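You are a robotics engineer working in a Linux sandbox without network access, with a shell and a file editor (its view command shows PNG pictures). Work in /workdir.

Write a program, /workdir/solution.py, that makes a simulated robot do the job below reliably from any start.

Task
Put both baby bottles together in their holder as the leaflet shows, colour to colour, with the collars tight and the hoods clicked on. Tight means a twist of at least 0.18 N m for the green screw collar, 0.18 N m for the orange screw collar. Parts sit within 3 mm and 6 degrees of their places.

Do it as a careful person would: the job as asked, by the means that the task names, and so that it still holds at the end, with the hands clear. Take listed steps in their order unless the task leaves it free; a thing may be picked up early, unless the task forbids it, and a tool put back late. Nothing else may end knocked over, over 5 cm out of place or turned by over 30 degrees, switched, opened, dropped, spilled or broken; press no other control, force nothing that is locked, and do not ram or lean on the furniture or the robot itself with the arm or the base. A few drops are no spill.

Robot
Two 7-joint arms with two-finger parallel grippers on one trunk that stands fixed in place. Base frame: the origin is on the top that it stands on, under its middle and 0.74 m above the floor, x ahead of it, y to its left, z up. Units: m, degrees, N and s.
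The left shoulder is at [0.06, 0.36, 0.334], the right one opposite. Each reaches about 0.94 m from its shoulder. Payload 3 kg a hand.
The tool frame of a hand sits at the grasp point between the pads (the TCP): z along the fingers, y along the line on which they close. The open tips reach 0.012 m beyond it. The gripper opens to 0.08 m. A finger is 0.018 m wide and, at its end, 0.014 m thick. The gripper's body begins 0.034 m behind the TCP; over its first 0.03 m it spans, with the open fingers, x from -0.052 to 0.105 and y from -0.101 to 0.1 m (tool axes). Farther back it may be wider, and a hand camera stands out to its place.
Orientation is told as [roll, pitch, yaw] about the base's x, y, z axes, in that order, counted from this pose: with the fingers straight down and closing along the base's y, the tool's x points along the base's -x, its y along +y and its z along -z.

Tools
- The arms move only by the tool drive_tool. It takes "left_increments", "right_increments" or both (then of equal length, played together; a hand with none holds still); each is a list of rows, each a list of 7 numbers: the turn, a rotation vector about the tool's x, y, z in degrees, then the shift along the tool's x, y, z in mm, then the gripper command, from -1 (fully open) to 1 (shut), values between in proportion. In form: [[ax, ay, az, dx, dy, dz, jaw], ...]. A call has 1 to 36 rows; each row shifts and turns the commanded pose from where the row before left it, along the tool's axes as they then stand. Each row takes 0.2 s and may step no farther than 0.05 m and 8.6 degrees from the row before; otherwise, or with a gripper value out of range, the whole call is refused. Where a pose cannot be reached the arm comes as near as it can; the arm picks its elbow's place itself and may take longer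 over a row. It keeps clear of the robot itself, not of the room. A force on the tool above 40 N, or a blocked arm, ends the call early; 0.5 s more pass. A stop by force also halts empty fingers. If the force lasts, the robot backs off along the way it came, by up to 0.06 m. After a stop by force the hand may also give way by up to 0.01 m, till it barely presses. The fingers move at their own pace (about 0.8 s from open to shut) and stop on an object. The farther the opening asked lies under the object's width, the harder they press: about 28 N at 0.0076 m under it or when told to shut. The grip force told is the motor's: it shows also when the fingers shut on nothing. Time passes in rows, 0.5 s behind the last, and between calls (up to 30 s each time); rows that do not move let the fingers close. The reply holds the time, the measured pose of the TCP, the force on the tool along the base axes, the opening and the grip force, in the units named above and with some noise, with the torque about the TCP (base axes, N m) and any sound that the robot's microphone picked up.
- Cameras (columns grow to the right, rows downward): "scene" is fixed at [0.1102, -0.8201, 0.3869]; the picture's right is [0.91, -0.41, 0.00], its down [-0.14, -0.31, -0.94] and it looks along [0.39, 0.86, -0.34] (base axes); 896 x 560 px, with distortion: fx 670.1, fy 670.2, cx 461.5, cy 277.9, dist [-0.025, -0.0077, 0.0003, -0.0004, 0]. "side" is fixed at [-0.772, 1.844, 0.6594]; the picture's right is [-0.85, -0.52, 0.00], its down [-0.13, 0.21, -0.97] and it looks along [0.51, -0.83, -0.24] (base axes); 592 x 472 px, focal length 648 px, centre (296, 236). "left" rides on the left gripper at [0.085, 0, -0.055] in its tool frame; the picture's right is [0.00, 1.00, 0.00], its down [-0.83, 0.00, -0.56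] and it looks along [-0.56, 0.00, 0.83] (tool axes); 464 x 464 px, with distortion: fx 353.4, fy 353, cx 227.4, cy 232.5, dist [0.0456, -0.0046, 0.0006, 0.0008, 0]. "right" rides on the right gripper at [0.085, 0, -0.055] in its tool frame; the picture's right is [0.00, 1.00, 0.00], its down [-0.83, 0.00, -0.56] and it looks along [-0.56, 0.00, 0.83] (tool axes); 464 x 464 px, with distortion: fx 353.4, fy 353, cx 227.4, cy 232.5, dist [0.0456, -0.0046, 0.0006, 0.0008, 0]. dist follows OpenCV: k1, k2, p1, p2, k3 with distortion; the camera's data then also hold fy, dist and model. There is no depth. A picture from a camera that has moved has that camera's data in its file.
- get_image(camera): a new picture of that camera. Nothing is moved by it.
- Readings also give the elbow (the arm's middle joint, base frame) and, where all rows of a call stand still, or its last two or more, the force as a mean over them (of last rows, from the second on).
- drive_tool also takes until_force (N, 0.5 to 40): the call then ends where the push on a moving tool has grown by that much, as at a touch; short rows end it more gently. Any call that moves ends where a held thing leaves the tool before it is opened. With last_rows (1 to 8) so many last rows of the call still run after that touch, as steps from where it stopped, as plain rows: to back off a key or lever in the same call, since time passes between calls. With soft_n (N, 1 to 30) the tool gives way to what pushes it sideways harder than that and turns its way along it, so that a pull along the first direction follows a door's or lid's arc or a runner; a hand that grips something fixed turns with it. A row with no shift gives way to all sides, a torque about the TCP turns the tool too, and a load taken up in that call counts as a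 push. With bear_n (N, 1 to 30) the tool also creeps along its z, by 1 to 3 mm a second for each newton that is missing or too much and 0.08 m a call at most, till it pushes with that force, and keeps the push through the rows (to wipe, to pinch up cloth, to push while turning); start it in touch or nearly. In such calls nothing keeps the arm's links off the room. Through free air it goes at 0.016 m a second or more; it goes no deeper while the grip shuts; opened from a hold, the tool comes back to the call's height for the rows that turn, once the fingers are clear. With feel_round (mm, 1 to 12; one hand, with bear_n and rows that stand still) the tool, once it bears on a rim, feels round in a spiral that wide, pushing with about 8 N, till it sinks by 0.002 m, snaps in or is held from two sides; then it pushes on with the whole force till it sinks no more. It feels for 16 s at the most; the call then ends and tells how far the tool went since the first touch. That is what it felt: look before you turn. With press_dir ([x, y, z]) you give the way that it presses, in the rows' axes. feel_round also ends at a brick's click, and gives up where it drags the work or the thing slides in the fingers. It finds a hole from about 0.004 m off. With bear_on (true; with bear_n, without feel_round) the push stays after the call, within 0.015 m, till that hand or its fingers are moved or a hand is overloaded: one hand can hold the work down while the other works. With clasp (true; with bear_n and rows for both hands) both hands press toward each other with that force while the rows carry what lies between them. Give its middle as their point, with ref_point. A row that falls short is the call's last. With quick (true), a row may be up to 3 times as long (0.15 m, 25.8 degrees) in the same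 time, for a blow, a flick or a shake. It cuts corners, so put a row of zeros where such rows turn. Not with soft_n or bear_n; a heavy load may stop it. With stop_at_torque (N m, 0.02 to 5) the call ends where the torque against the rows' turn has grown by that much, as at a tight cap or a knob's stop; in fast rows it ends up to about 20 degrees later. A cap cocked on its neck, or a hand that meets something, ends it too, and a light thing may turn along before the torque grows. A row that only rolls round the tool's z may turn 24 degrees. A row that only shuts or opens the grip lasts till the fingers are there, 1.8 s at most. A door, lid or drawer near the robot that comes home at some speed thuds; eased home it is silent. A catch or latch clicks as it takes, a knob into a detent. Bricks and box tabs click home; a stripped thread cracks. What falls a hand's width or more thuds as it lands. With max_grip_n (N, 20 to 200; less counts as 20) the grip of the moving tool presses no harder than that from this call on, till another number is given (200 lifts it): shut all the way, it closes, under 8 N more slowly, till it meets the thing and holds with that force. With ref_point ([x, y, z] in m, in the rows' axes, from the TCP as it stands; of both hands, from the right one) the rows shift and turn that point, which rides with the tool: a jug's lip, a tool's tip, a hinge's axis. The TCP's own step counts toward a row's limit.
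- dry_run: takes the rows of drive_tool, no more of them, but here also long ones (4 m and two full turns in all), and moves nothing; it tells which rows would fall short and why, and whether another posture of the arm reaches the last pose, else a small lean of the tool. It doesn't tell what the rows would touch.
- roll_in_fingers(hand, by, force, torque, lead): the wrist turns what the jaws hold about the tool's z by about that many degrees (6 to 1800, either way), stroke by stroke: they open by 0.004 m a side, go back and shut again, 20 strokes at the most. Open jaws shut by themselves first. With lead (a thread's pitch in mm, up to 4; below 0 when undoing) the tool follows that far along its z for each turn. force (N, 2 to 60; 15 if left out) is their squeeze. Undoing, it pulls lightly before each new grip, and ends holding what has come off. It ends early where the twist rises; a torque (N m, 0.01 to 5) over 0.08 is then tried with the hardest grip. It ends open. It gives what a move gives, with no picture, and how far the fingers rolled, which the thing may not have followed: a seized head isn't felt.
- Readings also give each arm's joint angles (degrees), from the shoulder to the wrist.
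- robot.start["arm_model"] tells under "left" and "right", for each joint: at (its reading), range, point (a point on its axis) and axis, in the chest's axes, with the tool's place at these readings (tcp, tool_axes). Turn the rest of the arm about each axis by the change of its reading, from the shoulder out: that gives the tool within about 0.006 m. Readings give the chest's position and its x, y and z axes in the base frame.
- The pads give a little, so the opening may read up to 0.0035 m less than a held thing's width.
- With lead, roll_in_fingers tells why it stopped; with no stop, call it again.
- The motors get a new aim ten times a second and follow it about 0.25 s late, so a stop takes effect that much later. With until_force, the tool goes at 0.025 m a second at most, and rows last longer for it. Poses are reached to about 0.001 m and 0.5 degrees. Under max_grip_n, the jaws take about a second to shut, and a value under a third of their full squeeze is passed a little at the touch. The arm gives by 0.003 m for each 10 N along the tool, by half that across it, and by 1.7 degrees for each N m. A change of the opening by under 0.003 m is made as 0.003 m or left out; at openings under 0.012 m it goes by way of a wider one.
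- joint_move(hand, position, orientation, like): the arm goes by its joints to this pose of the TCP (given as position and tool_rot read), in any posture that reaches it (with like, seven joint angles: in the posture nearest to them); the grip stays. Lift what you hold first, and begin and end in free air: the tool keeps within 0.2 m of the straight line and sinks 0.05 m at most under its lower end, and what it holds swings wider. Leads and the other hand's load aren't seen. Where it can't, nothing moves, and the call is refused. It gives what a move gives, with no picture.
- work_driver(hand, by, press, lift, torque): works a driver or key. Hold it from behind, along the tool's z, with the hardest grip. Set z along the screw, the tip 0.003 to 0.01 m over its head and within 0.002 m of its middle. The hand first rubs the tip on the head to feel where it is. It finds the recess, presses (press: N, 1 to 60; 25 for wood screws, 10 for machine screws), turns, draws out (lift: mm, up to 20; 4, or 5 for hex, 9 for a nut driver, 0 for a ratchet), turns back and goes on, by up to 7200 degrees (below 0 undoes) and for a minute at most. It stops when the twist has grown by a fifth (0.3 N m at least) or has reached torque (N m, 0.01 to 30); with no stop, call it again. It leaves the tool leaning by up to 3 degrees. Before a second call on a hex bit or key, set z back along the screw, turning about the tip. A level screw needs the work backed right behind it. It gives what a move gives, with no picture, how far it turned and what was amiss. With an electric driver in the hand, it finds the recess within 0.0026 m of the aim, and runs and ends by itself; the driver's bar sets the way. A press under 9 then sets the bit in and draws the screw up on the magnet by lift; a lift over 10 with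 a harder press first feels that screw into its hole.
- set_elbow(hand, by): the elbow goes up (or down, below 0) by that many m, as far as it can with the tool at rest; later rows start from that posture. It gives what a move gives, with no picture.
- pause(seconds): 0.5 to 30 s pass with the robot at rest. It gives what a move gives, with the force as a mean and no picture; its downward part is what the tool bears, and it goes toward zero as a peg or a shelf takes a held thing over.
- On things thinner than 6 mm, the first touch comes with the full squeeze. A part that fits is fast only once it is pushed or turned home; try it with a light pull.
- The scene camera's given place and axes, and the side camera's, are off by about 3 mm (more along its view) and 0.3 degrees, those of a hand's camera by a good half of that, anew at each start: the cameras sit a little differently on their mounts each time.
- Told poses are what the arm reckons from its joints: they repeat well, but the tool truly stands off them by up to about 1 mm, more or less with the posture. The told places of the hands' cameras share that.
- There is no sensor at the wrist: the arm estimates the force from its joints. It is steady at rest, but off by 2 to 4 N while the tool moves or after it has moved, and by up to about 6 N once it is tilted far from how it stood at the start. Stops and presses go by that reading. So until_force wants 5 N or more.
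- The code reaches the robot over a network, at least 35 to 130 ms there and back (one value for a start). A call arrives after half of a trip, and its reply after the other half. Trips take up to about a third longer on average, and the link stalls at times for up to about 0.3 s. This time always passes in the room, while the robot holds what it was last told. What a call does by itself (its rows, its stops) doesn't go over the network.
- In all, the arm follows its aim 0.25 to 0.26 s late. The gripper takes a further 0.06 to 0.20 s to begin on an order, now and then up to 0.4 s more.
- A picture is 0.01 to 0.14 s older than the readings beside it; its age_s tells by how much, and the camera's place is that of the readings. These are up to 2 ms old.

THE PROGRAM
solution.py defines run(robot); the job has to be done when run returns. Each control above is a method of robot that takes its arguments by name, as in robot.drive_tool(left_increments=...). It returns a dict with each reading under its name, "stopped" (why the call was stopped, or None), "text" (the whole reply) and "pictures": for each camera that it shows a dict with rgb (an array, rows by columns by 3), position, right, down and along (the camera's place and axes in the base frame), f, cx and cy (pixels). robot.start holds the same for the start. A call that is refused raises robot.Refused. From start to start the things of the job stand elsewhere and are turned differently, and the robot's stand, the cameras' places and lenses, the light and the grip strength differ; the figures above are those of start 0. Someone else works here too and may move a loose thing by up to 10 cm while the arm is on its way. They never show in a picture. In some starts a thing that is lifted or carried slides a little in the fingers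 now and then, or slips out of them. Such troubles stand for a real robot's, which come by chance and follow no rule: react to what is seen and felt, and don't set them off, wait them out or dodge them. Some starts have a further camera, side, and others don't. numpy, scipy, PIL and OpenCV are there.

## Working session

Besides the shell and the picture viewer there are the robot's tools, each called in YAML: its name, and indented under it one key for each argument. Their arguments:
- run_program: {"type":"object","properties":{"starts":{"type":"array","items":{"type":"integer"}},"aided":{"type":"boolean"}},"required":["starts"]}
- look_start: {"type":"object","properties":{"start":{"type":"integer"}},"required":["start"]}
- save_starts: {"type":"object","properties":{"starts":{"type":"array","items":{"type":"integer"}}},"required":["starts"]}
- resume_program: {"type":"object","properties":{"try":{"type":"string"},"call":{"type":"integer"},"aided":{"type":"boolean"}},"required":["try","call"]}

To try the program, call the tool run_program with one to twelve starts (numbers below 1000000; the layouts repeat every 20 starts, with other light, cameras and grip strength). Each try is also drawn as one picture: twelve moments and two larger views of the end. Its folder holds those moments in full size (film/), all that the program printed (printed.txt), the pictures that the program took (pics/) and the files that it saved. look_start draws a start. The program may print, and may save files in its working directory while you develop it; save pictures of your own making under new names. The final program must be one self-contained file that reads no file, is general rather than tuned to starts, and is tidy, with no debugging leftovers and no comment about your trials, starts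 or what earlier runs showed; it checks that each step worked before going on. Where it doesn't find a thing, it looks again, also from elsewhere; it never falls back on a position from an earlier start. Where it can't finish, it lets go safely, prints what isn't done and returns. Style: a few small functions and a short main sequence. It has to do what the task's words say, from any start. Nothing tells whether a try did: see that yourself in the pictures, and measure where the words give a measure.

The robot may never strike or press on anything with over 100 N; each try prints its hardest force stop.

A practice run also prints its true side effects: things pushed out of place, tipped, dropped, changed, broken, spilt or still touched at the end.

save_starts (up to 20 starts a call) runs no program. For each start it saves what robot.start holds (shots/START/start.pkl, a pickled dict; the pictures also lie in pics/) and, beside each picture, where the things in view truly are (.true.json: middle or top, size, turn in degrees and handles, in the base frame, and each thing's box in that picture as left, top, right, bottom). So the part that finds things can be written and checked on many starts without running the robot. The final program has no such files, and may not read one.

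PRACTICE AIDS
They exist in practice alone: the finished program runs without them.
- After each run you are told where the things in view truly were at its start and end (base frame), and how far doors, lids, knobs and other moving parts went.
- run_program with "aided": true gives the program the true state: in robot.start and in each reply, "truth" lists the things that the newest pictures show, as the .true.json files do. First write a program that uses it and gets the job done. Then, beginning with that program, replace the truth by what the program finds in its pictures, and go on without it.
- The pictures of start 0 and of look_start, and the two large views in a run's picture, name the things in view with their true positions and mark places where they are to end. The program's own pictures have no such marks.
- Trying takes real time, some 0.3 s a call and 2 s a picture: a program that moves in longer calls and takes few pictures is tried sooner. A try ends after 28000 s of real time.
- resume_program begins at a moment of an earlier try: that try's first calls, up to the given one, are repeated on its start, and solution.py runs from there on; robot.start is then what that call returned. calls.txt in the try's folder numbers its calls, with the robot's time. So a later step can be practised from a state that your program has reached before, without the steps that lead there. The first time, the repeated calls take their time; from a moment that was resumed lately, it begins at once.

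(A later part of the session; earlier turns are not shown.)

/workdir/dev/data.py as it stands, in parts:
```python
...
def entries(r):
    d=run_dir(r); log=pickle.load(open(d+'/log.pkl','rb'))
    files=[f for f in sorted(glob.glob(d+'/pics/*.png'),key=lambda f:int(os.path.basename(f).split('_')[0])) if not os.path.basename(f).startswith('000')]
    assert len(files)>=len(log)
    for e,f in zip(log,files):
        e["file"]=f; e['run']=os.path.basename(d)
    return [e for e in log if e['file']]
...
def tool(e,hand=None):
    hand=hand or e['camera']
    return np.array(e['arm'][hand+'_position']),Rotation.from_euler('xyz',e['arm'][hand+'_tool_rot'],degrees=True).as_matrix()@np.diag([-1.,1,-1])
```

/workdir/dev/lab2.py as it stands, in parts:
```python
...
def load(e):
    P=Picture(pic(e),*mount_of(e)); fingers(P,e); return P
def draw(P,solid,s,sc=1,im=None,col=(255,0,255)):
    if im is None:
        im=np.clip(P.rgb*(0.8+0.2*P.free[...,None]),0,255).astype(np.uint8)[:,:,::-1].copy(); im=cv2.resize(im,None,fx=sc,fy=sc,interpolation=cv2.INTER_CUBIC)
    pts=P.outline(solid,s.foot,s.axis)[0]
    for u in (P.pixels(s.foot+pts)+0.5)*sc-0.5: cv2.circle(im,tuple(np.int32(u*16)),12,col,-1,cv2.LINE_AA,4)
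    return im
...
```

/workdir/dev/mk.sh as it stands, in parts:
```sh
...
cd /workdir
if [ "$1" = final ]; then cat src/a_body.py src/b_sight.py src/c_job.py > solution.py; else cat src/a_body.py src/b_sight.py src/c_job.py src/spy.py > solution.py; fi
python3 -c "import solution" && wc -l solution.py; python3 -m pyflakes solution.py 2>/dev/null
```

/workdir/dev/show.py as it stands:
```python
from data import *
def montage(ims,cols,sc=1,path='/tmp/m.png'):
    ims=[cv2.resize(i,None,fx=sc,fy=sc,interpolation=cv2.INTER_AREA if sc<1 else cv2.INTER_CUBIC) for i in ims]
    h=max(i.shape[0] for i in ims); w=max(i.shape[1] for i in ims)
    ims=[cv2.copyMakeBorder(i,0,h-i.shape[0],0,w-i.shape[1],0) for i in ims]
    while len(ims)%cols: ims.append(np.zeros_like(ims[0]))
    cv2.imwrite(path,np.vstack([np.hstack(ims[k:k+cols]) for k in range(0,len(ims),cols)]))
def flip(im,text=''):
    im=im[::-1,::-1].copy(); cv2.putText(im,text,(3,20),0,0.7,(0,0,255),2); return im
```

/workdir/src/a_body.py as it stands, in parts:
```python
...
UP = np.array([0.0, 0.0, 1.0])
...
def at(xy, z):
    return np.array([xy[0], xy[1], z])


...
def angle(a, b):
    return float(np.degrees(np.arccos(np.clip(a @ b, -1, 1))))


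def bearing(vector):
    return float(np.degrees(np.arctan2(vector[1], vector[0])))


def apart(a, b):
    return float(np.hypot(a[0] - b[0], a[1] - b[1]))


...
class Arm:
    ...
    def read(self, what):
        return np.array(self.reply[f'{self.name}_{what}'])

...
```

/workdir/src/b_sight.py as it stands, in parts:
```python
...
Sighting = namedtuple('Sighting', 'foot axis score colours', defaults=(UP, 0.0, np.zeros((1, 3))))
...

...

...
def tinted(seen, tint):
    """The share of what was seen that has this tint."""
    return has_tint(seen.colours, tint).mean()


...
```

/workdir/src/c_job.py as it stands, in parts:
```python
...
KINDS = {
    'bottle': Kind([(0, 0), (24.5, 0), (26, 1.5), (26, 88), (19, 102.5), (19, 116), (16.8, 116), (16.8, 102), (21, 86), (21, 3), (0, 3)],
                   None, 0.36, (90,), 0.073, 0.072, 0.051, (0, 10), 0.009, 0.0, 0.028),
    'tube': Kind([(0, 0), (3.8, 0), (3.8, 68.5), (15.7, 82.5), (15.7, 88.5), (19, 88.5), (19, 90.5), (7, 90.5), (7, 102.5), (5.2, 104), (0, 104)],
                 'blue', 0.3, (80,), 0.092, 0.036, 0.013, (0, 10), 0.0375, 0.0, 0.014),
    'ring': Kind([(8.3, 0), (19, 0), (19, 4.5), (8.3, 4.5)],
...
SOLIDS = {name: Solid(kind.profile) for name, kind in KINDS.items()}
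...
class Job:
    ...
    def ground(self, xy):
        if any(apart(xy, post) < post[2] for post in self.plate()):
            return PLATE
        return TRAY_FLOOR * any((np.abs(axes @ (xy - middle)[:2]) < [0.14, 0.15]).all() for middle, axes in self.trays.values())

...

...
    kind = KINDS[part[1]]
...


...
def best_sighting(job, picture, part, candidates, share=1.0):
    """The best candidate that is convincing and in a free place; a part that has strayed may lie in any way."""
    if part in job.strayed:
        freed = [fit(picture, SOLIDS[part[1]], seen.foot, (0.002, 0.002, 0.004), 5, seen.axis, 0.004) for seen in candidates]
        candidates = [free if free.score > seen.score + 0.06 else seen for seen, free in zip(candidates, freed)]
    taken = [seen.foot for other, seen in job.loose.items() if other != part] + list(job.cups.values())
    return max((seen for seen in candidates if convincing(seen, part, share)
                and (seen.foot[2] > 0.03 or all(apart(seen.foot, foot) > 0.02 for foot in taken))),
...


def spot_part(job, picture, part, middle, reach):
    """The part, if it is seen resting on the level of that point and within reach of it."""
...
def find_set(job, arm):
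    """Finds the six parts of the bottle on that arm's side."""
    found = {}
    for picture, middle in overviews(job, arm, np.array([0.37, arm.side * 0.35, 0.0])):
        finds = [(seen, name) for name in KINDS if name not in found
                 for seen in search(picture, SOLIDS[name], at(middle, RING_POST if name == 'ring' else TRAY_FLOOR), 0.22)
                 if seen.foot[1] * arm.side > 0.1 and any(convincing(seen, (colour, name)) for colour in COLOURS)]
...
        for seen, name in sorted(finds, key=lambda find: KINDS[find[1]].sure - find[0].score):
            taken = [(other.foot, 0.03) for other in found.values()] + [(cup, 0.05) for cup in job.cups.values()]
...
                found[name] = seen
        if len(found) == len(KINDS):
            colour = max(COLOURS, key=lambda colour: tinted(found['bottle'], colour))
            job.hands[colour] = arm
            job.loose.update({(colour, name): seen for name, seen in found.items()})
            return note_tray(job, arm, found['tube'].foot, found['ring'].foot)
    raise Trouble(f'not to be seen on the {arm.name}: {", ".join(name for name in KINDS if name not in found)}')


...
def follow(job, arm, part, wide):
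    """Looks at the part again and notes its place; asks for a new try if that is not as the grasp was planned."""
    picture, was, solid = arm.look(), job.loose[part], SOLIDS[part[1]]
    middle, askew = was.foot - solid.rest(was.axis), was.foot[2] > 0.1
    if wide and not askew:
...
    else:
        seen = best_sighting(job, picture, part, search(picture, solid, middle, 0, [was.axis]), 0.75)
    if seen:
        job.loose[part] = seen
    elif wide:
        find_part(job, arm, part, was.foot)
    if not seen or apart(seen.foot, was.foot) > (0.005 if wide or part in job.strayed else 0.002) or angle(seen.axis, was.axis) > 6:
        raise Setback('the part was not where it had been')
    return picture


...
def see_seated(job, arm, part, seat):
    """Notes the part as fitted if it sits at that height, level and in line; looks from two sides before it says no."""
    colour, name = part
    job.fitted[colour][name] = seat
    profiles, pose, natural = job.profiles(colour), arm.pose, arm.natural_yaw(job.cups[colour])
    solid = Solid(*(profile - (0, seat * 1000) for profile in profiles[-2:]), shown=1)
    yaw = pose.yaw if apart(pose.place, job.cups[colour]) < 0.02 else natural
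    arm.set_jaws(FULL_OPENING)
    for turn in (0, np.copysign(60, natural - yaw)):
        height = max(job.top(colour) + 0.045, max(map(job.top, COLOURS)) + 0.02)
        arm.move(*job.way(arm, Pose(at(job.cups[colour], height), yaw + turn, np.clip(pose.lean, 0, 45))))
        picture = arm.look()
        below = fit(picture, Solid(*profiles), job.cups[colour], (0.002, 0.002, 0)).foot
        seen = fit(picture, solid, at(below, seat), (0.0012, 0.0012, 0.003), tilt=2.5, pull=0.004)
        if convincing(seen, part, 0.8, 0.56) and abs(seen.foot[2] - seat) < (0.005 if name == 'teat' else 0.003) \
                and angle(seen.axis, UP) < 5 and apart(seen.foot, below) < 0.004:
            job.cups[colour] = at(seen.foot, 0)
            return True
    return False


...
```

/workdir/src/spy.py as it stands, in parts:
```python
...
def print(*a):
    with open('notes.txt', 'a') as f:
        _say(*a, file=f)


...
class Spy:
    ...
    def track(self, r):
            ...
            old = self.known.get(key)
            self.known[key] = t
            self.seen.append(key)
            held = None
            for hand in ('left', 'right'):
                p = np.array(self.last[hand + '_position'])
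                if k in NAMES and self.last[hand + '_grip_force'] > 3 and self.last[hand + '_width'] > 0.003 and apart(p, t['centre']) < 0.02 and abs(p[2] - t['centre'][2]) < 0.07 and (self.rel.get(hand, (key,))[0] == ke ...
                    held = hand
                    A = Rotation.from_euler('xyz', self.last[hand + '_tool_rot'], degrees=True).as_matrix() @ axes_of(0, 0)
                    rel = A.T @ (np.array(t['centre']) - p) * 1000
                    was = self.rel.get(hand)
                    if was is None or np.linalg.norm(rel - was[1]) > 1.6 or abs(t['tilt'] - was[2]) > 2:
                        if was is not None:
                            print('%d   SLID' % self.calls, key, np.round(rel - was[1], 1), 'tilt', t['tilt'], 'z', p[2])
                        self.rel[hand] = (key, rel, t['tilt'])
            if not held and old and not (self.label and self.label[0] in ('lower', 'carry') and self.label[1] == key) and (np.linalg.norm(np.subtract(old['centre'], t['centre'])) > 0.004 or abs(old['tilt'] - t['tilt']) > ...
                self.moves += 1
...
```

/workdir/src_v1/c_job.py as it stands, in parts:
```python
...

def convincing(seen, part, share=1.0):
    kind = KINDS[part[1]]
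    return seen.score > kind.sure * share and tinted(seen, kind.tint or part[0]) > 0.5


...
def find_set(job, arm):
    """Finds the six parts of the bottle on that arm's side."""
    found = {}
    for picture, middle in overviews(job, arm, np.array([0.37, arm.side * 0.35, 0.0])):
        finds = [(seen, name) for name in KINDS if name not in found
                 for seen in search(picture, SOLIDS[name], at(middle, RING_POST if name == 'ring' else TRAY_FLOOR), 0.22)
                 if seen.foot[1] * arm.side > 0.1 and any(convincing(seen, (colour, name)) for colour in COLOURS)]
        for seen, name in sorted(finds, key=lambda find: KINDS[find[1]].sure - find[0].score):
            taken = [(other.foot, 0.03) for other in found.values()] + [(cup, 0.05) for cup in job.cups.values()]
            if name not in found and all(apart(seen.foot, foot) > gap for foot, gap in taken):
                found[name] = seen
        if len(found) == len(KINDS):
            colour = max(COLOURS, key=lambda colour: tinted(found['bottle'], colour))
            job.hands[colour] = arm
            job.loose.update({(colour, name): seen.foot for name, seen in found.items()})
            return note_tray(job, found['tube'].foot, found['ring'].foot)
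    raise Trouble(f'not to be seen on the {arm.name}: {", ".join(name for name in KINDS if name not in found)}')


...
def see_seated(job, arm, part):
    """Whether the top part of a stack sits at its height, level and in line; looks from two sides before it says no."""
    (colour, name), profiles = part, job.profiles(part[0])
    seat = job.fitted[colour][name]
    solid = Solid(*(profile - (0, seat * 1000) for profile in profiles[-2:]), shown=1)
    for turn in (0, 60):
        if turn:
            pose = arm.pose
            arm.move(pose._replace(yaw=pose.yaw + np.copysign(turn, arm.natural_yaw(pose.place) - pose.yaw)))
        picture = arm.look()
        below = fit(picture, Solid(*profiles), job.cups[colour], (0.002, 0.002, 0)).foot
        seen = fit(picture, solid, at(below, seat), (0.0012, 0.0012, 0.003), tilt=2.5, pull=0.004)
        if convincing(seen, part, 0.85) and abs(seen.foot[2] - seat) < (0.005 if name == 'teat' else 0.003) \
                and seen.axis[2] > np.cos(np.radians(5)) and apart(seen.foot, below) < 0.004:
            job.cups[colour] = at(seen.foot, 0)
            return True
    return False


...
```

```bash
cd /workdir && python3 - <<'E'
s=open('src/b_sight.py').read()
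old=s[s.index("TINTS = {"):s.index("\n",s.index("TINTS = {"))]
s=s.replace(old,"""# From and to which hue, and from and to which depth of colour.
TINTS = {'green': (70, 175, 0.12, 1), 'orange': (8, 65, 0.18, 1), 'blue': (185, 230, 0.28, 1),
         'white': (0, 360, 0, 0.25), 'amber': (25, 75, 0.12, 1)}""")
open('src/b_sight.py','w').write(s)
s=open('src/c_job.py').read()
s=s.replace("""def convincing(seen, part, share=1.0):
    kind = KINDS[part[1]]
    return seen.score > kind.sure * share and tinted(seen, kind.tint or part[0]) > 0.5
""","""def convincing(seen, part, share=1.0, tint=0.4):
    kind = KINDS[part[1]]
    return seen.score > kind.sure * share and tinted(seen, kind.tint or part[0]) > tint
""")
s=s.replace("if convincing(seen, part, 0.85) and abs","if convincing(seen, part, 0.8, 0.56) and abs")
s=s.replace("candidates = [free if free.score > seen.score + 0.04 else seen","candidates = [free if free.score > seen.score + 0.06 else seen")
s=s.replace("               key=lambda seen: seen.score, default=None)","               key=lambda seen: seen.score - 0.06 * (4 < angle(seen.axis, UP) < 45), default=None)")
s=s.replace("""        for seen, name in sorted(finds, key=lambda find: KINDS[find[1]].sure - find[0].score):
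""","""        centre = np.median([seen.foot for seen in [*found.values(), *(seen for seen, _ in finds)]] or [middle], axis=0)
        for seen, name in sorted(finds, key=lambda find: KINDS[find[1]].sure - find[0].score):
""")
s=s.replace("if name not in found and all(apart(seen.foot, foot) > gap for foot, gap in taken):","if name not in found and apart(seen.foot, centre) < 0.22 and all(apart(seen.foot, foot) > gap for foot, gap in taken):")
s=s.replace("""        seen = spot_part(job, picture, part, at(middle, job.ground(middle)) if part in job.strayed else middle, 0.06)
""","""        level = job.ground(middle) if part in job.strayed else middle[2]
        seen = spot_part(job, picture, part, at(middle, level), 0.06 if part in job.strayed else 0.11)
""")
open('src/c_job.py','w').write(s)
E
sed -i 's/_DROP_RATE = \[\], \[\], {}, 0.0/_DROP_RATE = [], [], {}, 0.2/' src/spy.py; grep -n "_DROP_RATE" src/spy.py; dev/mk.sh
```

```text
5:_SPY, _JOB, _DROPS, _DROP_RATE = [], [], {}, 0.2
244:    _DROPS.update({(c, n): dice.random() for c in COLOURS for n in KINDS if dice.random() < _DROP_RATE})
1330 solution.py
```

run_program:
  starts: [22,21,23]
  aided: true

```text
start 22: the program ran to its end; ended at 529 s after 194 calls; force stops 1, the hardest at 47 N; side effects: none; picture: runs/029_start22/film.png
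truly, at the start (base frame, m): twin bottle holder middle [0.231, 0.037, 0.019], turned -54.0 degrees; green baby bottle middle [0.36, 0.409, 0.062], turned -89.0 degrees; blue vent tube middle [0.362, 0.324, 0.056], turned -89.0 degrees; white vent ring middle [0.363, 0.239, 0.015], turned -89.0 degrees; baby bottle teat middle [0.248, 0.237, 0.023], turned -89.0 degrees; orange baby bottle middle [0.374, -0.405, 0.062], turned -90.0 degrees; blue vent tube middle [0.374, -0.32, 0.056], turned -90.0 degrees; white vent ring middle [0.375, -0.235, 0.015], turned -90.0 degrees; baby bottle teat middle [0.26, -0.234, 0.023], turned -90.0 degrees; green screw collar middle [0.247, 0.322, 0.017], turned -89.0 degrees; green teat hood middle [0.245, 0.407, 0.029], turned -89.0 degrees; orange screw collar middle [0.259, -0.319, 0.017], turned -90.0 degrees; orange teat hood middle [0.259, -0.404, 0.029], turned -90.0 degrees; teal t-shirt middle [0.563, -0.411, 0.032], its own corners (two of the hem, then the upper outer ends) [[0.484, -0.415, 0.001], [0.556, -0.407, 0.001], [0.612, -0.509, 0.001], [0.508, -0.334, 0.001]], the middle of its top edge [0.647, -0.433, 0.005], 21% lying open; baby bottle leaflet middle [0.577, -0.005, 0.133], turned -90.0 degrees; first bottle tray middle [0.302, 0.323, 0.022], turned -89.0 degrees
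truly, at the end (base frame, m): twin bottle holder middle [0.231, 0.037, 0.019], turned -54.0 degrees; green baby bottle middle [0.197, 0.083, 0.067], turned 178.0 degrees; blue vent tube middle [0.362, 0.324, 0.056], turned -89.0 degrees; white vent ring middle [0.363, 0.239, 0.015], turned -89.0 degrees; baby bottle teat middle [0.248, 0.237, 0.023], turned -89.0 degrees; orange baby bottle middle [0.432, -0.025, 0.026], turned 35.0 degrees; blue vent tube middle [0.374, -0.32, 0.056], turned -90.0 degrees; white vent ring middle [0.375, -0.235, 0.015], turned -90.0 degrees; baby bottle teat middle [0.26, -0.234, 0.023], turned -90.0 degrees; green screw collar middle [0.247, 0.322, 0.017], turned -89.0 degrees; green teat hood middle [0.245, 0.407, 0.029], turned -89.0 degrees; orange screw collar middle [0.259, -0.319, 0.017], turned -90.0 degrees; orange teat hood middle [0.259, -0.404, 0.029], turned -90.0 degrees; first bottle tray middle [0.302, 0.323, 0.022], turned -89.0 degrees; second bottle tray middle [0.314, -0.319, 0.022], turned -90.0 degrees; teal t-shirt middle [0.563, -0.411, 0.032], its own corners (two of the hem, then the upper outer ends) [[0.484, -0.415, 0.001], [0.556, -0.407, 0.001], [0.612, -0.509, 0.001], [0.508, -0.334, 0.001]], the middle of its top edge [0.647, -0.433, 0.005], 21% lying open
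back in fetch ('fetch', ('orange', 'bottle')) the grip missed
Stopped: the grip missed. Not done: put on orange bottle; put on green tube; put on orange tube; put on green ring; put on orange ring; put on green teat; put on orange teat; put on green collar; put on orange collar; tighten green collar; tighten orange collar; put on green hood; put on orange hood; click green hood; click orange hood

start 21: the program ran to its end; ended at 596 s after 376 calls; force stops 0; side effects: none; picture: runs/029_start21/film.png
truly, at the start (base frame, m): twin bottle holder middle [0.31, 0.009, 0.019], turned 95.0 degrees; green baby bottle middle [0.414, 0.449, 0.062], turned -89.0 degrees; blue vent tube middle [0.416, 0.364, 0.056], turned -89.0 degrees; white vent ring middle [0.418, 0.279, 0.015], turned -89.0 degrees; baby bottle teat middle [0.303, 0.276, 0.023], turned -89.0 degrees; orange baby bottle middle [0.425, -0.421, 0.062], turned -89.0 degrees; blue vent tube middle [0.424, -0.336, 0.056], turned -89.0 degrees; white vent ring middle [0.422, -0.251, 0.015], turned -89.0 degrees; baby bottle teat middle [0.307, -0.253, 0.023], turned -89.0 degrees; green screw collar middle [0.301, 0.361, 0.017], turned -89.0 degrees; green teat hood middle [0.299, 0.446, 0.029], turned -89.0 degrees; orange screw collar middle [0.309, -0.338, 0.017], turned -89.0 degrees; orange teat hood middle [0.31, -0.423, 0.029], turned -89.0 degrees; baby bottle leaflet middle [0.625, 0.0, 0.133], turned -90.0 degrees; teal t-shirt middle [0.613, -0.411, 0.032], its own corners (two of the hem, then the upper outer ends) [[0.534, -0.415, 0.001], [0.606, -0.407, 0.001], [0.662, -0.509, 0.001], [0.558, -0.334, 0.001]], the middle of its top edge [0.697, -0.433, 0.005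], 21% lying open; second bottle tray middle [0.364, -0.337, 0.022], turned -89.0 degrees
truly, at the end (base frame, m): twin bottle holder middle [0.309, 0.008, 0.019], turned 95.0 degrees; green baby bottle middle [0.313, -0.047, 0.067], turned 179.0 degrees; blue vent tube middle [0.313, -0.046, 0.089], turned -146.0 degrees; white vent ring middle [0.312, -0.046, 0.13], turned -104.0 degrees; baby bottle teat middle [0.313, -0.046, 0.151], turned -98.0 degrees; orange baby bottle middle [0.305, 0.063, 0.067], turned 1.0 degrees; blue vent tube middle [0.305, 0.062, 0.089], turned -37.0 degrees; white vent ring middle [0.305, 0.063, 0.13], turned -21.0 degrees; baby bottle teat middle [0.305, 0.063, 0.151], turned -81.0 degrees; green screw collar middle [0.302, 0.314, 0.017], turned 5.0 degrees; green teat hood middle [0.299, 0.446, 0.029], turned -89.0 degrees; orange screw collar middle [0.309, -0.338, 0.017], turned -89.0 degrees; orange teat hood middle [0.31, -0.423, 0.029], turned -89.0 degrees; first bottle tray middle [0.356, 0.363, 0.022], turned -89.0 degrees; second bottle tray middle [0.364, -0.337, 0.022], turned -89.0 degrees; teal t-shirt middle [0.613, -0.411, 0.032], its own corners (two of the hem, then the upper outer ends) [[0.534, -0.415, 0.001], [0.606, -0.407, 0.001], [0.662, -0.509, 0.001], [0.558, -0.334, 0.001]], the middle of its top edge [0.697, -0.433, 0.005], 21% lying open
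! Setback in follow ('fetch', ('green', 'collar')) the part was not where it had been
372 t587 !! Setback in follow ('fetch', ('green', 'collar')) the part was not where it had been
Stopped: the part was not where it had been. Not done: put on green collar; put on orange collar; tighten green collar; tighten orange collar; put on green hood; put on orange hood; click green hood; click orange hood

start 23: the program ran to its end; ended at 415 s after 206 calls; force stops 0; side effects: none; picture: runs/029_start23/film.png
truly, at the start (base frame, m): twin bottle holder middle [0.364, -0.034, 0.019], turned -60.0 degrees; green baby bottle middle [0.412, 0.41, 0.062], turned -91.0 degrees; blue vent tube middle [0.41, 0.325, 0.056], turned -91.0 degrees; white vent ring middle [0.408, 0.24, 0.015], turned -91.0 degrees; baby bottle teat middle [0.293, 0.243, 0.023], turned -91.0 degrees; orange baby bottle middle [0.414, -0.425, 0.062], turned -89.0 degrees; blue vent tube middle [0.412, -0.341, 0.056], turned -89.0 degrees; white vent ring middle [0.409, -0.256, 0.015], turned -89.0 degrees; baby bottle teat middle [0.294, -0.258, 0.023], turned -89.0 degrees; green screw collar middle [0.295, 0.328, 0.017], turned -91.0 degrees; green teat hood middle [0.297, 0.413, 0.029], turned -91.0 degrees; orange screw collar middle [0.297, -0.343, 0.017], turned -89.0 degrees; orange teat hood middle [0.299, -0.428, 0.029], turned -89.0 degrees; baby bottle leaflet middle [0.624, 0.02, 0.133], turned -90.0 degrees; second bottle tray middle [0.352, -0.342, 0.022], turned -89.0 degrees; teal t-shirt middle [0.613, -0.411, 0.032], its own corners (two of the hem, then the upper outer ends) [[0.534, -0.415, 0.001], [0.606, -0.407, 0.001], [0.662, -0.509, 0.001],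 [0.558, -0.334, 0.001]], the middle of its top edge [0.697, -0.433, 0.005], 21% lying open
truly, at the end (base frame, m): twin bottle holder middle [0.364, -0.034, 0.019], turned -60.0 degrees; green baby bottle middle [0.335, 0.015, 0.067], turned -176.0 degrees; blue vent tube middle [0.398, 0.387, 0.016], turned 116.0 degrees; white vent ring middle [0.408, 0.24, 0.015], turned -91.0 degrees; baby bottle teat middle [0.293, 0.243, 0.023], turned -91.0 degrees; orange baby bottle middle [0.391, -0.083, 0.067], turned 4.0 degrees; blue vent tube middle [0.412, -0.341, 0.056], turned -89.0 degrees; white vent ring middle [0.409, -0.256, 0.015], turned -89.0 degrees; baby bottle teat middle [0.294, -0.258, 0.023], turned -89.0 degrees; green screw collar middle [0.295, 0.328, 0.017], turned -91.0 degrees; green teat hood middle [0.295, 0.413, 0.029], turned -93.0 degrees; orange screw collar middle [0.297, -0.343, 0.017], turned -89.0 degrees; orange teat hood middle [0.299, -0.428, 0.029], turned -89.0 degrees; second bottle tray middle [0.352, -0.342, 0.022], turned -89.0 degrees; first bottle tray middle [0.35, 0.326, 0.022], turned -91.0 degrees; teal t-shirt middle [0.613, -0.411, 0.032], its own corners (two of the hem, then the upper outer ends) [[0.534, -0.415, 0.001], [0.606, -0.407, 0.001], [0.662, -0.509, 0.001], [0.558, -0.334, 0.001]], the middle of its top edge [0.697, -0.433, 0.005], 21% lying open
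arry', ('green', 'tube')) the bottle was not where it had been
Stopped: the bottle was not where it had been. Not done: put on green tube; put on orange tube; put on green ring; put on orange ring; put on green teat; put on orange teat; put on green collar; put on orange collar; tighten green collar; tighten orange collar; put on green hood; put on orange hood; click green hood; click orange hood
```

```bash
cd /workdir; for s in 22 21 23; do echo "== $s"; awk '/FORCED|SLID|!!/{f=1} f' runs/029_start$s/notes.txt | grep -v "^[0-9]* t[0-9]*  \(load\|stack\)" | sed "s/'//g" | cut -c1-170 | awk 'NR<=26'; done
```

```text
== 22
69 t113 FORCED DROP (orange, bottle) [ 0.2933 -0.0766  0.235 ]
70   heard: thud
70 t115 !! Setback in carry (carry, (orange, bottle)) the part slipped out
75 t120 !! NOT seated (orange, bottle) dz 0.6 tilt 1.9 off 0.6 score 0.19 tint 0.50 err [-176.3   15.3   41.6] true tilt 90
76 t120 on stack (orange, bottle) None
85 t193 found again (orange, bottle) [ 0.4396 -0.0273  0.0237] tilt 94 to -52 score 0.41 err [ 0.6 -2.3 -2.3] true tilt 90
85 t193 !! Setback in put_on (put_on, (orange, bottle)) the part does not sit right
89 t230 !! Setback in follow (fetch, (orange, bottle)) the part was not where it had been
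93 t247  follow [ 0.4385 -0.0244  0.0221] tilt 88 to -53 score 0.66 err [-0.5  0.6 -3.9] true tilt 90
95 t263  follow [ 0.439  -0.0245  0.0221] tilt 88 to -53 score 0.65 err [-0.   0.5 -3.9] true tilt 90
97 t264  follow [ 0.439  -0.0245  0.0221] tilt 88 to -53 score 0.58 err [-0.   0.5 -3.9] true tilt 90
98   stop: stopped in row 1 (right hand): the held thing left the tool; the commanded pose is now the
98 t266 !! Setback in fetch (fetch, (orange, bottle)) stopped in row 1 (right hand): the held thing left the tool; the commanded pose 
102 t269  follow [ 0.4384 -0.0238  0.0219] tilt 86 to -55 score 0.66 err [-0.6  0.2 -4.1] true tilt 90
104 t284  follow [ 0.4384 -0.0239  0.0219] tilt 86 to -55 score 0.63 err [-0.6  0.1 -4.1] true tilt 90
106 t286  follow [ 0.4382 -0.0235  0.0219] tilt 86 to -55 score 0.59 err [-0.8  0.5 -4.1] true tilt 90
107   stop: stopped in row 1 (right hand): the force on the tool passed its limit at 47 N (the reading
107 t288 !! Setback in fetch (fetch, (orange, bottle)) stopped in row 1 (right hand): the force on the tool passed its limit at 47 N (t
111 t290  follow [ 0.4399 -0.0204  0.0216] tilt 89 to -54 score 0.64 err [-1.1  1.6 -4.4] true tilt 90
113 t307  follow [ 0.4409 -0.0221  0.0216] tilt 89 to -54 score 0.63 err [-0.1 -0.1 -4.4] true tilt 90
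115 t308  follow [ 0.4412 -0.0215  0.0216] tilt 89 to -54 score 0.58 err [ 0.2  0.5 -4.4] true tilt 90
117   moved (orange, bottle) [0.444, -0.02, 0.026] -> [0.428, -0.031, 0.026] tilt 90 hand at 0.039
117 t312 !! Setback in fetch (fetch, (orange, bottle)) the grip missed
118   moved (orange, bottle) [0.428, -0.031, 0.026] -> [0.424, -0.034, 0.026] tilt 90 hand at 0.051
121 t315 !! Setback in follow (fetch, (orange, bottle)) the part was not where it had been
125 t333  follow [ 0.4234 -0.0347  0.0231] tilt 90 to -55 score 0.71 err [-0.6 -0.7 -2.9] true tilt 90
== 21
92   SLID (green, tube) [0.1 0.3 1.8] tilt 0 z 0.2395
100 t158 seated (green, tube) dz -0.8 tilt 1.4 off 1.9 score 0.58 tint 0.99 err [ 1.  -2.4 -0.3] true tilt 0
110   SLID (orange, tube) [0.6 0.3 2. ] tilt 0 z 0.1581
110 t171 fetched (orange, tube) w 0.0126 hang [  1.6  -0.  104.2] yaw 4 lean 0 upright at 0 True
124 t191 seated (orange, tube) dz -0.0 tilt 0.6 off 1.1 score 0.63 tint 0.92 err [1.3 1.3 0.5] true tilt 0
134 t205 fetched (green, ring) w 0.0364 hang [0.3 0.  9.3] yaw -43 lean 0 upright at 0 True
145 t219 seated (green, ring) dz -0.2 tilt 1.0 off 0.2 score 0.79 tint 0.97 err [-0.3  0.6  0.3] true tilt 0
155 t233 fetched (orange, ring) w 0.0364 hang [-0.6  0.   8.4] yaw 47 lean 0 upright at 0 True
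157 t237 FORCED DROP (orange, ring) [ 0.3596 -0.0152  0.1796]
158   heard: thud
158   moved (green, ring) [0.312, -0.047, 0.13] -> [0.368, -0.003, 0.008] tilt 17 hand at 0.159
158 t238 !! Setback in carry (carry, (orange, ring)) the part slipped out
159   moved (orange, ring) [0.359, -0.016, 0.173] -> [0.312, -0.047, 0.13] tilt 0 hand at 0.123
163 t244 !! NOT seated (orange, ring) dz -5.1 tilt 0.5 off 0.5 score 0.59 tint 0.17 err [ -6.  111.7  -4.5] true tilt 0
164 t244 on stack (orange, ring) None
167 t249 found again (orange, ring) [ 0.3696 -0.003   0.0073] tilt 15 to -8 score 0.62 err [  57.6   44.  -122.7] true tilt 0
167 t249 !! Setback in put_on (put_on, (orange, ring)) the part does not sit right
171 t255  follow [ 0.3695 -0.0033  0.0071] tilt 15 to 0 score 0.64 err [  57.5   43.7 -122.9] true tilt 0
173 t258  follow [ 0.3692 -0.0032  0.0078] tilt 17 to 6 score 0.62 err [  57.2   43.8 -122.2] true tilt 0
175 t260  follow [ 0.3691 -0.003   0.0078] tilt 17 to 6 score 0.63 err [  57.1   44.  -122.2] true tilt 0
177 t263 fetched (orange, ring) w 0.0366 hang [-4.6 -0.  13.7] yaw -9 lean 30 upright at 14 False
179   moved (orange, ring) [0.312, -0.047, 0.13] -> [0.411, -0.364, 0.169] tilt 4 hand at 0.336
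180   moved (green, ring) [0.368, -0.002, 0.057] -> [0.312, -0.047, 0.13] tilt 0 hand at 0.413
180   moved (orange, ring) [0.411, -0.364, 0.169] -> [0.418, -0.413, 0.036] tilt 4 hand at 0.131
181   moved (orange, ring) [0.418, -0.413, 0.036] -> [0.415, -0.412, 0.007] tilt 3 hand at 0.018
181 t274   touch [ 0.4144 -0.4118  0.0189] [-0.3  0.5  0.1]
== 23
65   SLID (orange, bottle) [-0.2  0.2  3. ] tilt 0 z 0.139
65 t106 fetched (orange, bottle) w 0.0505 hang [-1.2  0.  84.9] yaw -31 lean 0 upright at 0 True
78 t124 seated (orange, bottle) dz -0.5 tilt 0.1 off 0.5 score 0.50 tint 1.00 err [ 0.1  1.3 -0.5] true tilt 0
88 t137 fetched (green, tube) w 0.0116 hang [ 1.000e-01 -0.000e+00  1.041e+02] yaw -5 lean 0 upright at 0 True
90 t140 FORCED DROP (green, tube) [0.3838 0.1858 0.2574]
91   heard: thud
91 t142 !! Setback in carry (carry, (green, tube)) the part slipped out
96 t148 !! NOT seated (green, tube) dz -3.3 tilt 0.9 off 1.0 score 0.37 tint 0.00 err [ -40.2 -107.9   74.2] true tilt 81
97 t148 on stack (green, tube) None
100 t152 found again (green, tube) [0.375  0.1225 0.0168] tilt 80 to -77 score 0.41 err [-0.  -0.5  4.8] true tilt 81
100 t152 !! Setback in put_on (put_on, (green, tube)) the part does not sit right
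104 t168  follow [0.3749 0.1238 0.0128] tilt 80 to -77 score 0.60 err [-0.1  0.8  0.8] true tilt 81
106 t175  follow [0.3746 0.1243 0.0128] tilt 80 to -77 score 0.63 err [-0.4  1.3  0.8] true tilt 81
108 t177  follow [0.3745 0.124  0.0128] tilt 80 to -77 score 0.52 err [-0.5  1.   0.8] true tilt 81
110   moved (green, tube) [0.375, 0.123, 0.012] -> [0.375, 0.123, 0.06] tilt 78 hand at 0.076
110 t180 fetched (green, tube) w 0.0128 hang [-101.5    0.     0. ] yaw 103 lean 10 upright at 90 False
112   moved (green, tube) [0.375, 0.123, 0.06] -> [0.427, 0.384, 0.213] tilt 37 hand at 0.319
113   moved (green, tube) [0.427, 0.384, 0.213] -> [0.425, 0.405, 0.079] tilt 33 hand at 0.098
114   moved (green, tube) [0.425, 0.405, 0.079] -> [0.427, 0.405, 0.049] tilt 34 hand at 0.027
114 t191   touch [0.4006 0.4015 0.0894] [-0.7  0.   1. ]
115   moved (green, tube) [0.427, 0.405, 0.049] -> [0.425, 0.404, 0.016] tilt 81 hand at 0.048
116 t194 set down (green, tube) [0.4003 0.4008 0.1492] lean 55
116 t194 !! Setback in put_on (put_on, (green, tube)) the part does not stay upright
120 t198 !! Setback in follow (fetch, (green, tube)) the part was not where it had been
124 t215 !! Setback in follow (fetch, (green, tube)) the part was not where it had been
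128 t230 !! Setback in follow (fetch, (green, tube)) the part was not where it had been
```

```bash
cd /workdir && grep -n "^98\|^107\|^117" runs/029_start22/notes.txt | cut -c1-200; sed -n '94,99p;105,108p' runs/029_start22/calls.txt | cut -c1-400; cd dev; cat > t2.py <<'E'
from lab2 import *
import sys
run=sys.argv[1]; calls=list(map(int,sys.argv[2].split(','))); sc=float(sys.argv[3]) if len(sys.argv)>3 else 0.7
ims=[]
es=entries(run)
for k,e in enumerate(es):
    if e['call'] not in calls: continue
    P=load(e); part=e['label'][1]; s=es[k+1]['loose'].get(part) or e['loose'].get(part)
    im=draw(P,SOLIDS[part[1]],Sighting(*s)) if s else np.clip(P.rgb,0,255).astype(np.uint8)[:,:,::-1].copy()
    p,A=tool(e); print(e['call'],e['label'],p.round(4),e['arm'][e['camera']+'_tool_rot'])
    cv2.putText(im,str(e['call']),(3,20),0,0.7,(0,0,255),2); ims.append(im)
montage(ims,min(4,len(ims)),sc)
E
python3 t2.py 029_start22 85,89,93,97
```

```text
18:98   stop: stopped in row 1 (right hand): the held thing left the tool; the commanded pose is now the
19:98 t266 !! Setback in fetch ('fetch', ('orange', 'bottle')) stopped in row 1 (right hand): the held thing left the tool; the commanded pose 
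23:107   stop: stopped in row 1 (right hand): the force on the tool passed its limit at 47 N (the reading
24:107 t288 !! Setback in fetch ('fetch', ('orange', 'bottle')) stopped in row 1 (right hand): the force on the tool passed its limit at 47 N (t
28:117   moved ('orange', 'bottle') [0.444, -0.02, 0.026] -> [0.428, -0.031, 0.026] tilt 90 hand at 0.039
29:117 t312 !! Setback in fetch ('fetch', ('orange', 'bottle')) the grip missed
94 262.9 s drive_tool
95 263.0 s get_image
96 264.3 s drive_tool
97 264.4 s get_image
98 266.3 s drive_tool
99 267.5 s drive_tool
105 285.9 s drive_tool
106 286.1 s get_image
107 287.7 s drive_tool
108 288.9 s drive_tool
85 ('find_part', ('orange', 'bottle')) [0.2472 0.0366 0.3296] [0.0, 29.9, 0.1]
89 ('fetch', ('orange', 'bottle')) [ 0.435  -0.0238  0.0986] [0.2, 44.9, 128.1]
93 ('fetch', ('orange', 'bottle')) [ 0.4373 -0.023   0.0949] [-0.1, 45.3, 126.9]
97 ('fetch', ('orange', 'bottle')) [ 0.437  -0.0227  0.0549] [0.2, 44.8, 126.6]
```

View /tmp/m.png

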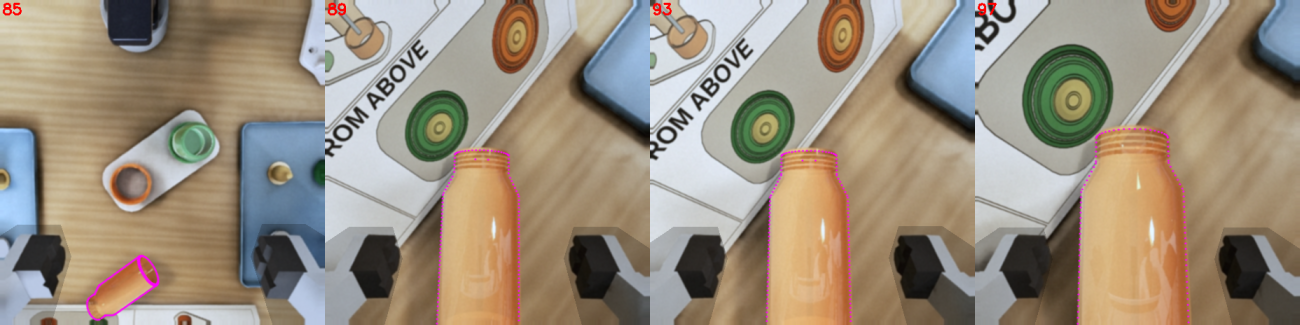

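```bash
cd /workdir && awk '/FORCED DROP \(.green., .collar/{f=1} f' runs/029_start21/notes.txt | sed "s/'//g" | cut -c1-150 | head -32; echo; awk '$1>=128' runs/029_start23/notes.txt | sed "s/'//g" | cut -c1-150 | head -22; cd dev; python3 - <<'E'
from lab2 import *
for r,a,b in (('029_start21',300,376),('029_start23',116,150)):
    print([(e['call'],e['label'][0][:4],*([round(angle(s[1],UP)),round(bearing(s[1])),round(s[2],2)] if (s:=e['loose'].get(e['label'][1])) else [])) for e in entries(r) if a<=e['call']<=b and e['label']])
E
```

```text
260 t383 FORCED DROP (green, collar) [0.3203 0.1456 0.2194]
261   heard: thud
261 t385 !! Setback in carry (carry, (green, collar)) the part slipped out
266 t391 !! NOT seated (green, collar) dz -4.6 tilt 0.7 off 0.4 score 0.16 tint 0.27 err [ -36.4 -171.2  114.4] true tilt 180
267 t391 on stack (green, collar) None
270 t395 found again (green, collar) [0.35   0.1235 0.0169] tilt 179 to 0 score 0.63 err [-0.  -0.5  3.9] true tilt 180
270 t395 !! Setback in put_on (put_on, (green, collar)) the part does not sit right
274 t408  follow [0.3503 0.1249 0.0118] tilt 175 to 158 score 0.52 err [ 0.3  0.9 -1.2] true tilt 180
276 t412  follow [0.3503 0.1247 0.0118] tilt 175 to 158 score 0.48 err [ 0.3  0.7 -1.2] true tilt 180
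278 t415  follow [0.3511 0.1251 0.011 ] tilt 178 to 82 score 0.43 err [ 1.1  1.1 -2. ] true tilt 180
280 t418 fetched (green, collar) w 0.0515 hang [ 5.4 -0.  -5.3] yaw 41 lean 45 upright at -134 False
282   SLID (green, collar) [ 0.4 -0.3  0.7] tilt 126 z 0.2152
283   SLID (green, collar) [-0.7  0.3  0.1] tilt 119 z 0.2158
286   heard: thud
286   moved (green, collar) [0.335, 0.264, 0.214] -> [0.336, 0.26, 0.029] tilt 130 hand at 0.004
287   moved (green, collar) [0.336, 0.26, 0.029] -> [0.341, 0.243, 0.017] tilt 180 hand at 0.247
287 t429 set down (green, collar) [0.334  0.2677 0.2757] lean -16
287 t429 !! Setback in put_on (put_on, (green, collar)) the part does not stay upright
291 t434 !! Setback in follow (fetch, (green, collar)) the part was not where it had been
295 t445  follow [0.3409 0.2429 0.0169] tilt 179 to 0 score 0.51 err [-0.1 -0.1 -0.1] true tilt 180
297 t453  follow [0.341  0.2428 0.0169] tilt 179 to 0 score 0.50 err [-0.  -0.2 -0.1] true tilt 180
299 t455  follow [0.3413 0.2427 0.0164] tilt 180 to 65 score 0.55 err [ 0.3 -0.3 -0.6] true tilt 180
301 t459 fetched (green, collar) w 0.0516 hang [-4.6  0.  -7.7] yaw -93 lean -25 upright at 155 False
303   SLID (green, collar) [0.3 0.4 0.3] tilt 100 z 0.0621
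305   moved (green, collar) [0.303, 0.314, 0.03] -> [0.271, 0.327, 0.017] tilt 180 hand at 0.003
306 t469 set down (green, collar) [0.306  0.3129 0.0884] lean 55
306 t469 !! Setback in put_on (put_on, (green, collar)) the part does not stay upright
310 t473 !! Setback in follow (fetch, (green, collar)) the part was not where it had been
314 t480 !! Setback in follow (fetch, (green, collar)) the part was not where it had been
321 t493 found again (green, collar) [0.2716 0.3279 0.0169] tilt 179 to 0 score 0.72 err [ 0.6  0.9 -0.1] true tilt 180
321 t493 !! Setback in follow (fetch, (green, collar)) the part was not where it had been
325 t502  follow [0.2719 0.3271 0.0149] tilt 179 to 176 score 0.52 err [ 0.9  0.1 -2.1] true tilt 180

128 t230 !! Setback in follow (fetch, (green, tube)) the part was not where it had been
132 t249 !! Setback in follow (fetch, (green, tube)) the part was not where it had been
136 t266  follow [0.4251 0.4042 0.0164] tilt 80 to -172 score 0.62 err [0.1 0.2 0.4] true tilt 81
138 t280  follow [0.4249 0.4039 0.0164] tilt 80 to -172 score 0.62 err [-0.1 -0.1  0.4] true tilt 81
140 t282  follow [0.4253 0.4043 0.0164] tilt 80 to -172 score 0.46 err [0.3 0.3 0.4] true tilt 81
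142   moved (green, tube) [0.425, 0.404, 0.016] -> [0.425, 0.404, 0.067] tilt 81 hand at 0.077
142 t285 fetched (green, tube) w 0.0128 hang [-101.8   -0.    17.8] yaw 10 lean 0 upright at 80 False
144   moved (green, tube) [0.425, 0.404, 0.067] -> [0.446, 0.403, 0.084] tilt 26 hand at 0.062
145   moved (green, tube) [0.446, 0.403, 0.084] -> [0.446, 0.403, 0.052] tilt 26 hand at 0.026
145 t293   touch [0.4242 0.4014 0.0975] [-0.9  1.5  1.7]
146   moved (green, tube) [0.446, 0.403, 0.052] -> [0.434, 0.396, 0.016] tilt 81 hand at 0.050
147 t296 set down (green, tube) [0.4245 0.401  0.1578] lean 55
147 t296 !! Setback in put_on (put_on, (green, tube)) the part does not stay upright
151 t300 !! Setback in follow (fetch, (green, tube)) the part was not where it had been
155 t316  follow [0.4351 0.3962 0.0158] tilt 81 to -167 score 0.61 err [ 1.1  0.2 -0.2] true tilt 81
157 t330  follow [0.4353 0.3963 0.0158] tilt 81 to -167 score 0.57 err [ 1.3  0.3 -0.2] true tilt 81
159 t332  follow [0.4371 0.3962 0.0138] tilt 77 to -167 score 0.54 err [ 2.1  0.2 -2.2] true tilt 81
161   moved (green, tube) [0.436, 0.397, 0.016] -> [0.435, 0.396, 0.067] tilt 80 hand at 0.079
161 t335 fetched (green, tube) w 0.0128 hang [-95.   -0.   48.7] yaw 13 lean -15 upright at 62 True
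164   SLID (green, tube) [-0.8  0.6 -0.4] tilt 3 z 0.2609
165 t342  load (green, tube) slid [-0.  -0.8 -0.9] tilt 0.2 score 0.55 err [-1.5 -1.3 -2.8]
167   moved (green, tube) [0.383, 0.023, 0.209] -> [0.383, 0.016, 0.288] tilt 35 hand at 0.125
[(310, 'fetc', 0, 0, 0.0), (314, 'fetc', 4, -100, 0.69), (318, 'fetc', 178, 40, 0.56), (321, 'find'), (325, 'fetc', 179, 0, 0.72), (327, 'fetc', 179, 176, 0.52), (329, 'fetc', 179, 176, 0.45), (340, 'fetc', 0, 0, 0.0), (344, 'fetc', 175, 26, 0.55), (347, 'find'), (351, 'fetc', 179, 0, 0.73), (353, 'fetc', 178, 87, 0.52), (355, 'fetc', 178, 87, 0.45), (366, 'fetc', 0, 0, 0.0), (370, 'fetc', 176, 38, 0.56), (372, 'fetc', 174, -22, 0.51)]
[(120, 'fetc', 0, 0, 0.0), (124, 'fetc', 80, -172, 0.46), (128, 'fetc', 80, -169, 0.49), (132, 'fetc', 78, -110, 0.67), (136, 'fetc', 79, -170, 0.4), (138, 'fetc', 80, -172, 0.62), (140, 'fetc', 80, -172, 0.62)]
```

```bash
cd /workdir && sed -n '281,287p' runs/029_start21/calls.txt | cut -c1-100; cd dev; python3 t2.py 029_start21 274,276,310,314,321,325,340,344 0.8 | cut -c1-120
```

```text
281 418.7 s dry_run
282 423.5 s drive_tool
283 424.7 s drive_tool
284 425.4 s drive_tool
285 426.2 s drive_tool
286 427.2 s drive_tool
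287 429.2 s drive_tool
274 ('fetch', ('green', 'collar')) [0.3498 0.1245 0.0897] [0.2, 45.2, 40.9]
276 ('fetch', ('green', 'collar')) [0.3505 0.1254 0.0519] [-0.1, 44.7, 40.6]
310 ('fetch', ('green', 'collar')) [0.3148 0.3114 0.0899] [0.2, 30.1, -10.3]
314 ('fetch', ('green', 'collar')) [0.2717 0.3285 0.0901] [-0.2, 30.0, -28.6]
321 ('find_part', ('green', 'collar')) [0.2888 0.3267 0.3295] [0.0, 30.1, 0.0]
325 ('fetch', ('green', 'collar')) [0.2726 0.327  0.0899] [-0.3, 45.0, -19.0]
340 ('fetch', ('green', 'collar')) [0.3061 0.3373 0.0907] [0.1, 30.1, -15.3]
344 ('fetch', ('green', 'collar')) [0.3051 0.3396 0.0896] [0.0, 45.0, -25.0]
```

View /tmp/m.png

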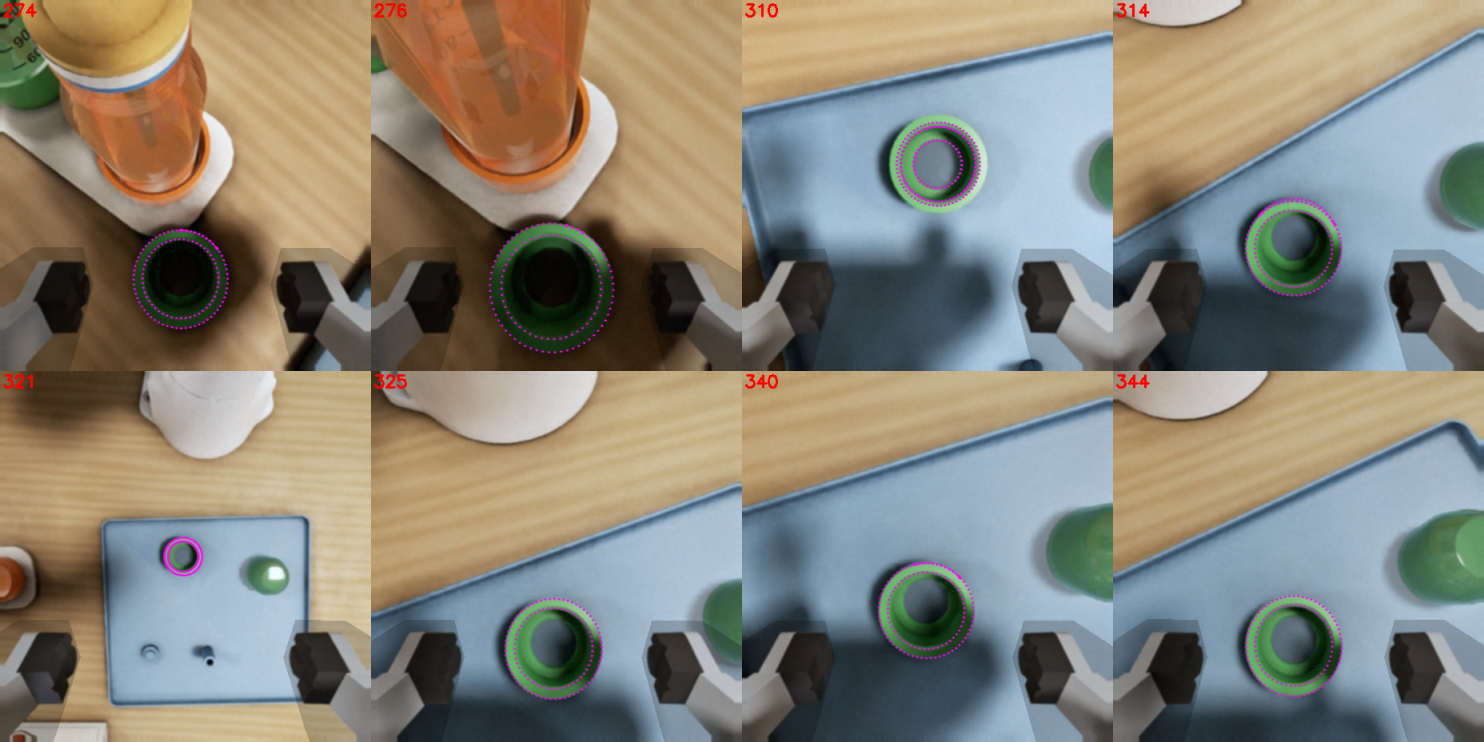

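```bash
cd /workdir/dev; python3 t2.py 029_start23 120,124,128,132 0.7 | cut -c1-120
```

```text
120 ('fetch', ('green', 'tube')) [0.4583 0.4087 0.154 ] [-0.1, -0.3, -23.1]
124 ('fetch', ('green', 'tube')) [0.3756 0.3971 0.0897] [0.0, -0.2, 7.7]
128 ('fetch', ('green', 'tube')) [0.3757 0.3971 0.0897] [0.2, 0.1, 10.8]
132 ('fetch', ('green', 'tube')) [0.4582 0.3509 0.0906] [-0.2, -24.9, 70.5]
```

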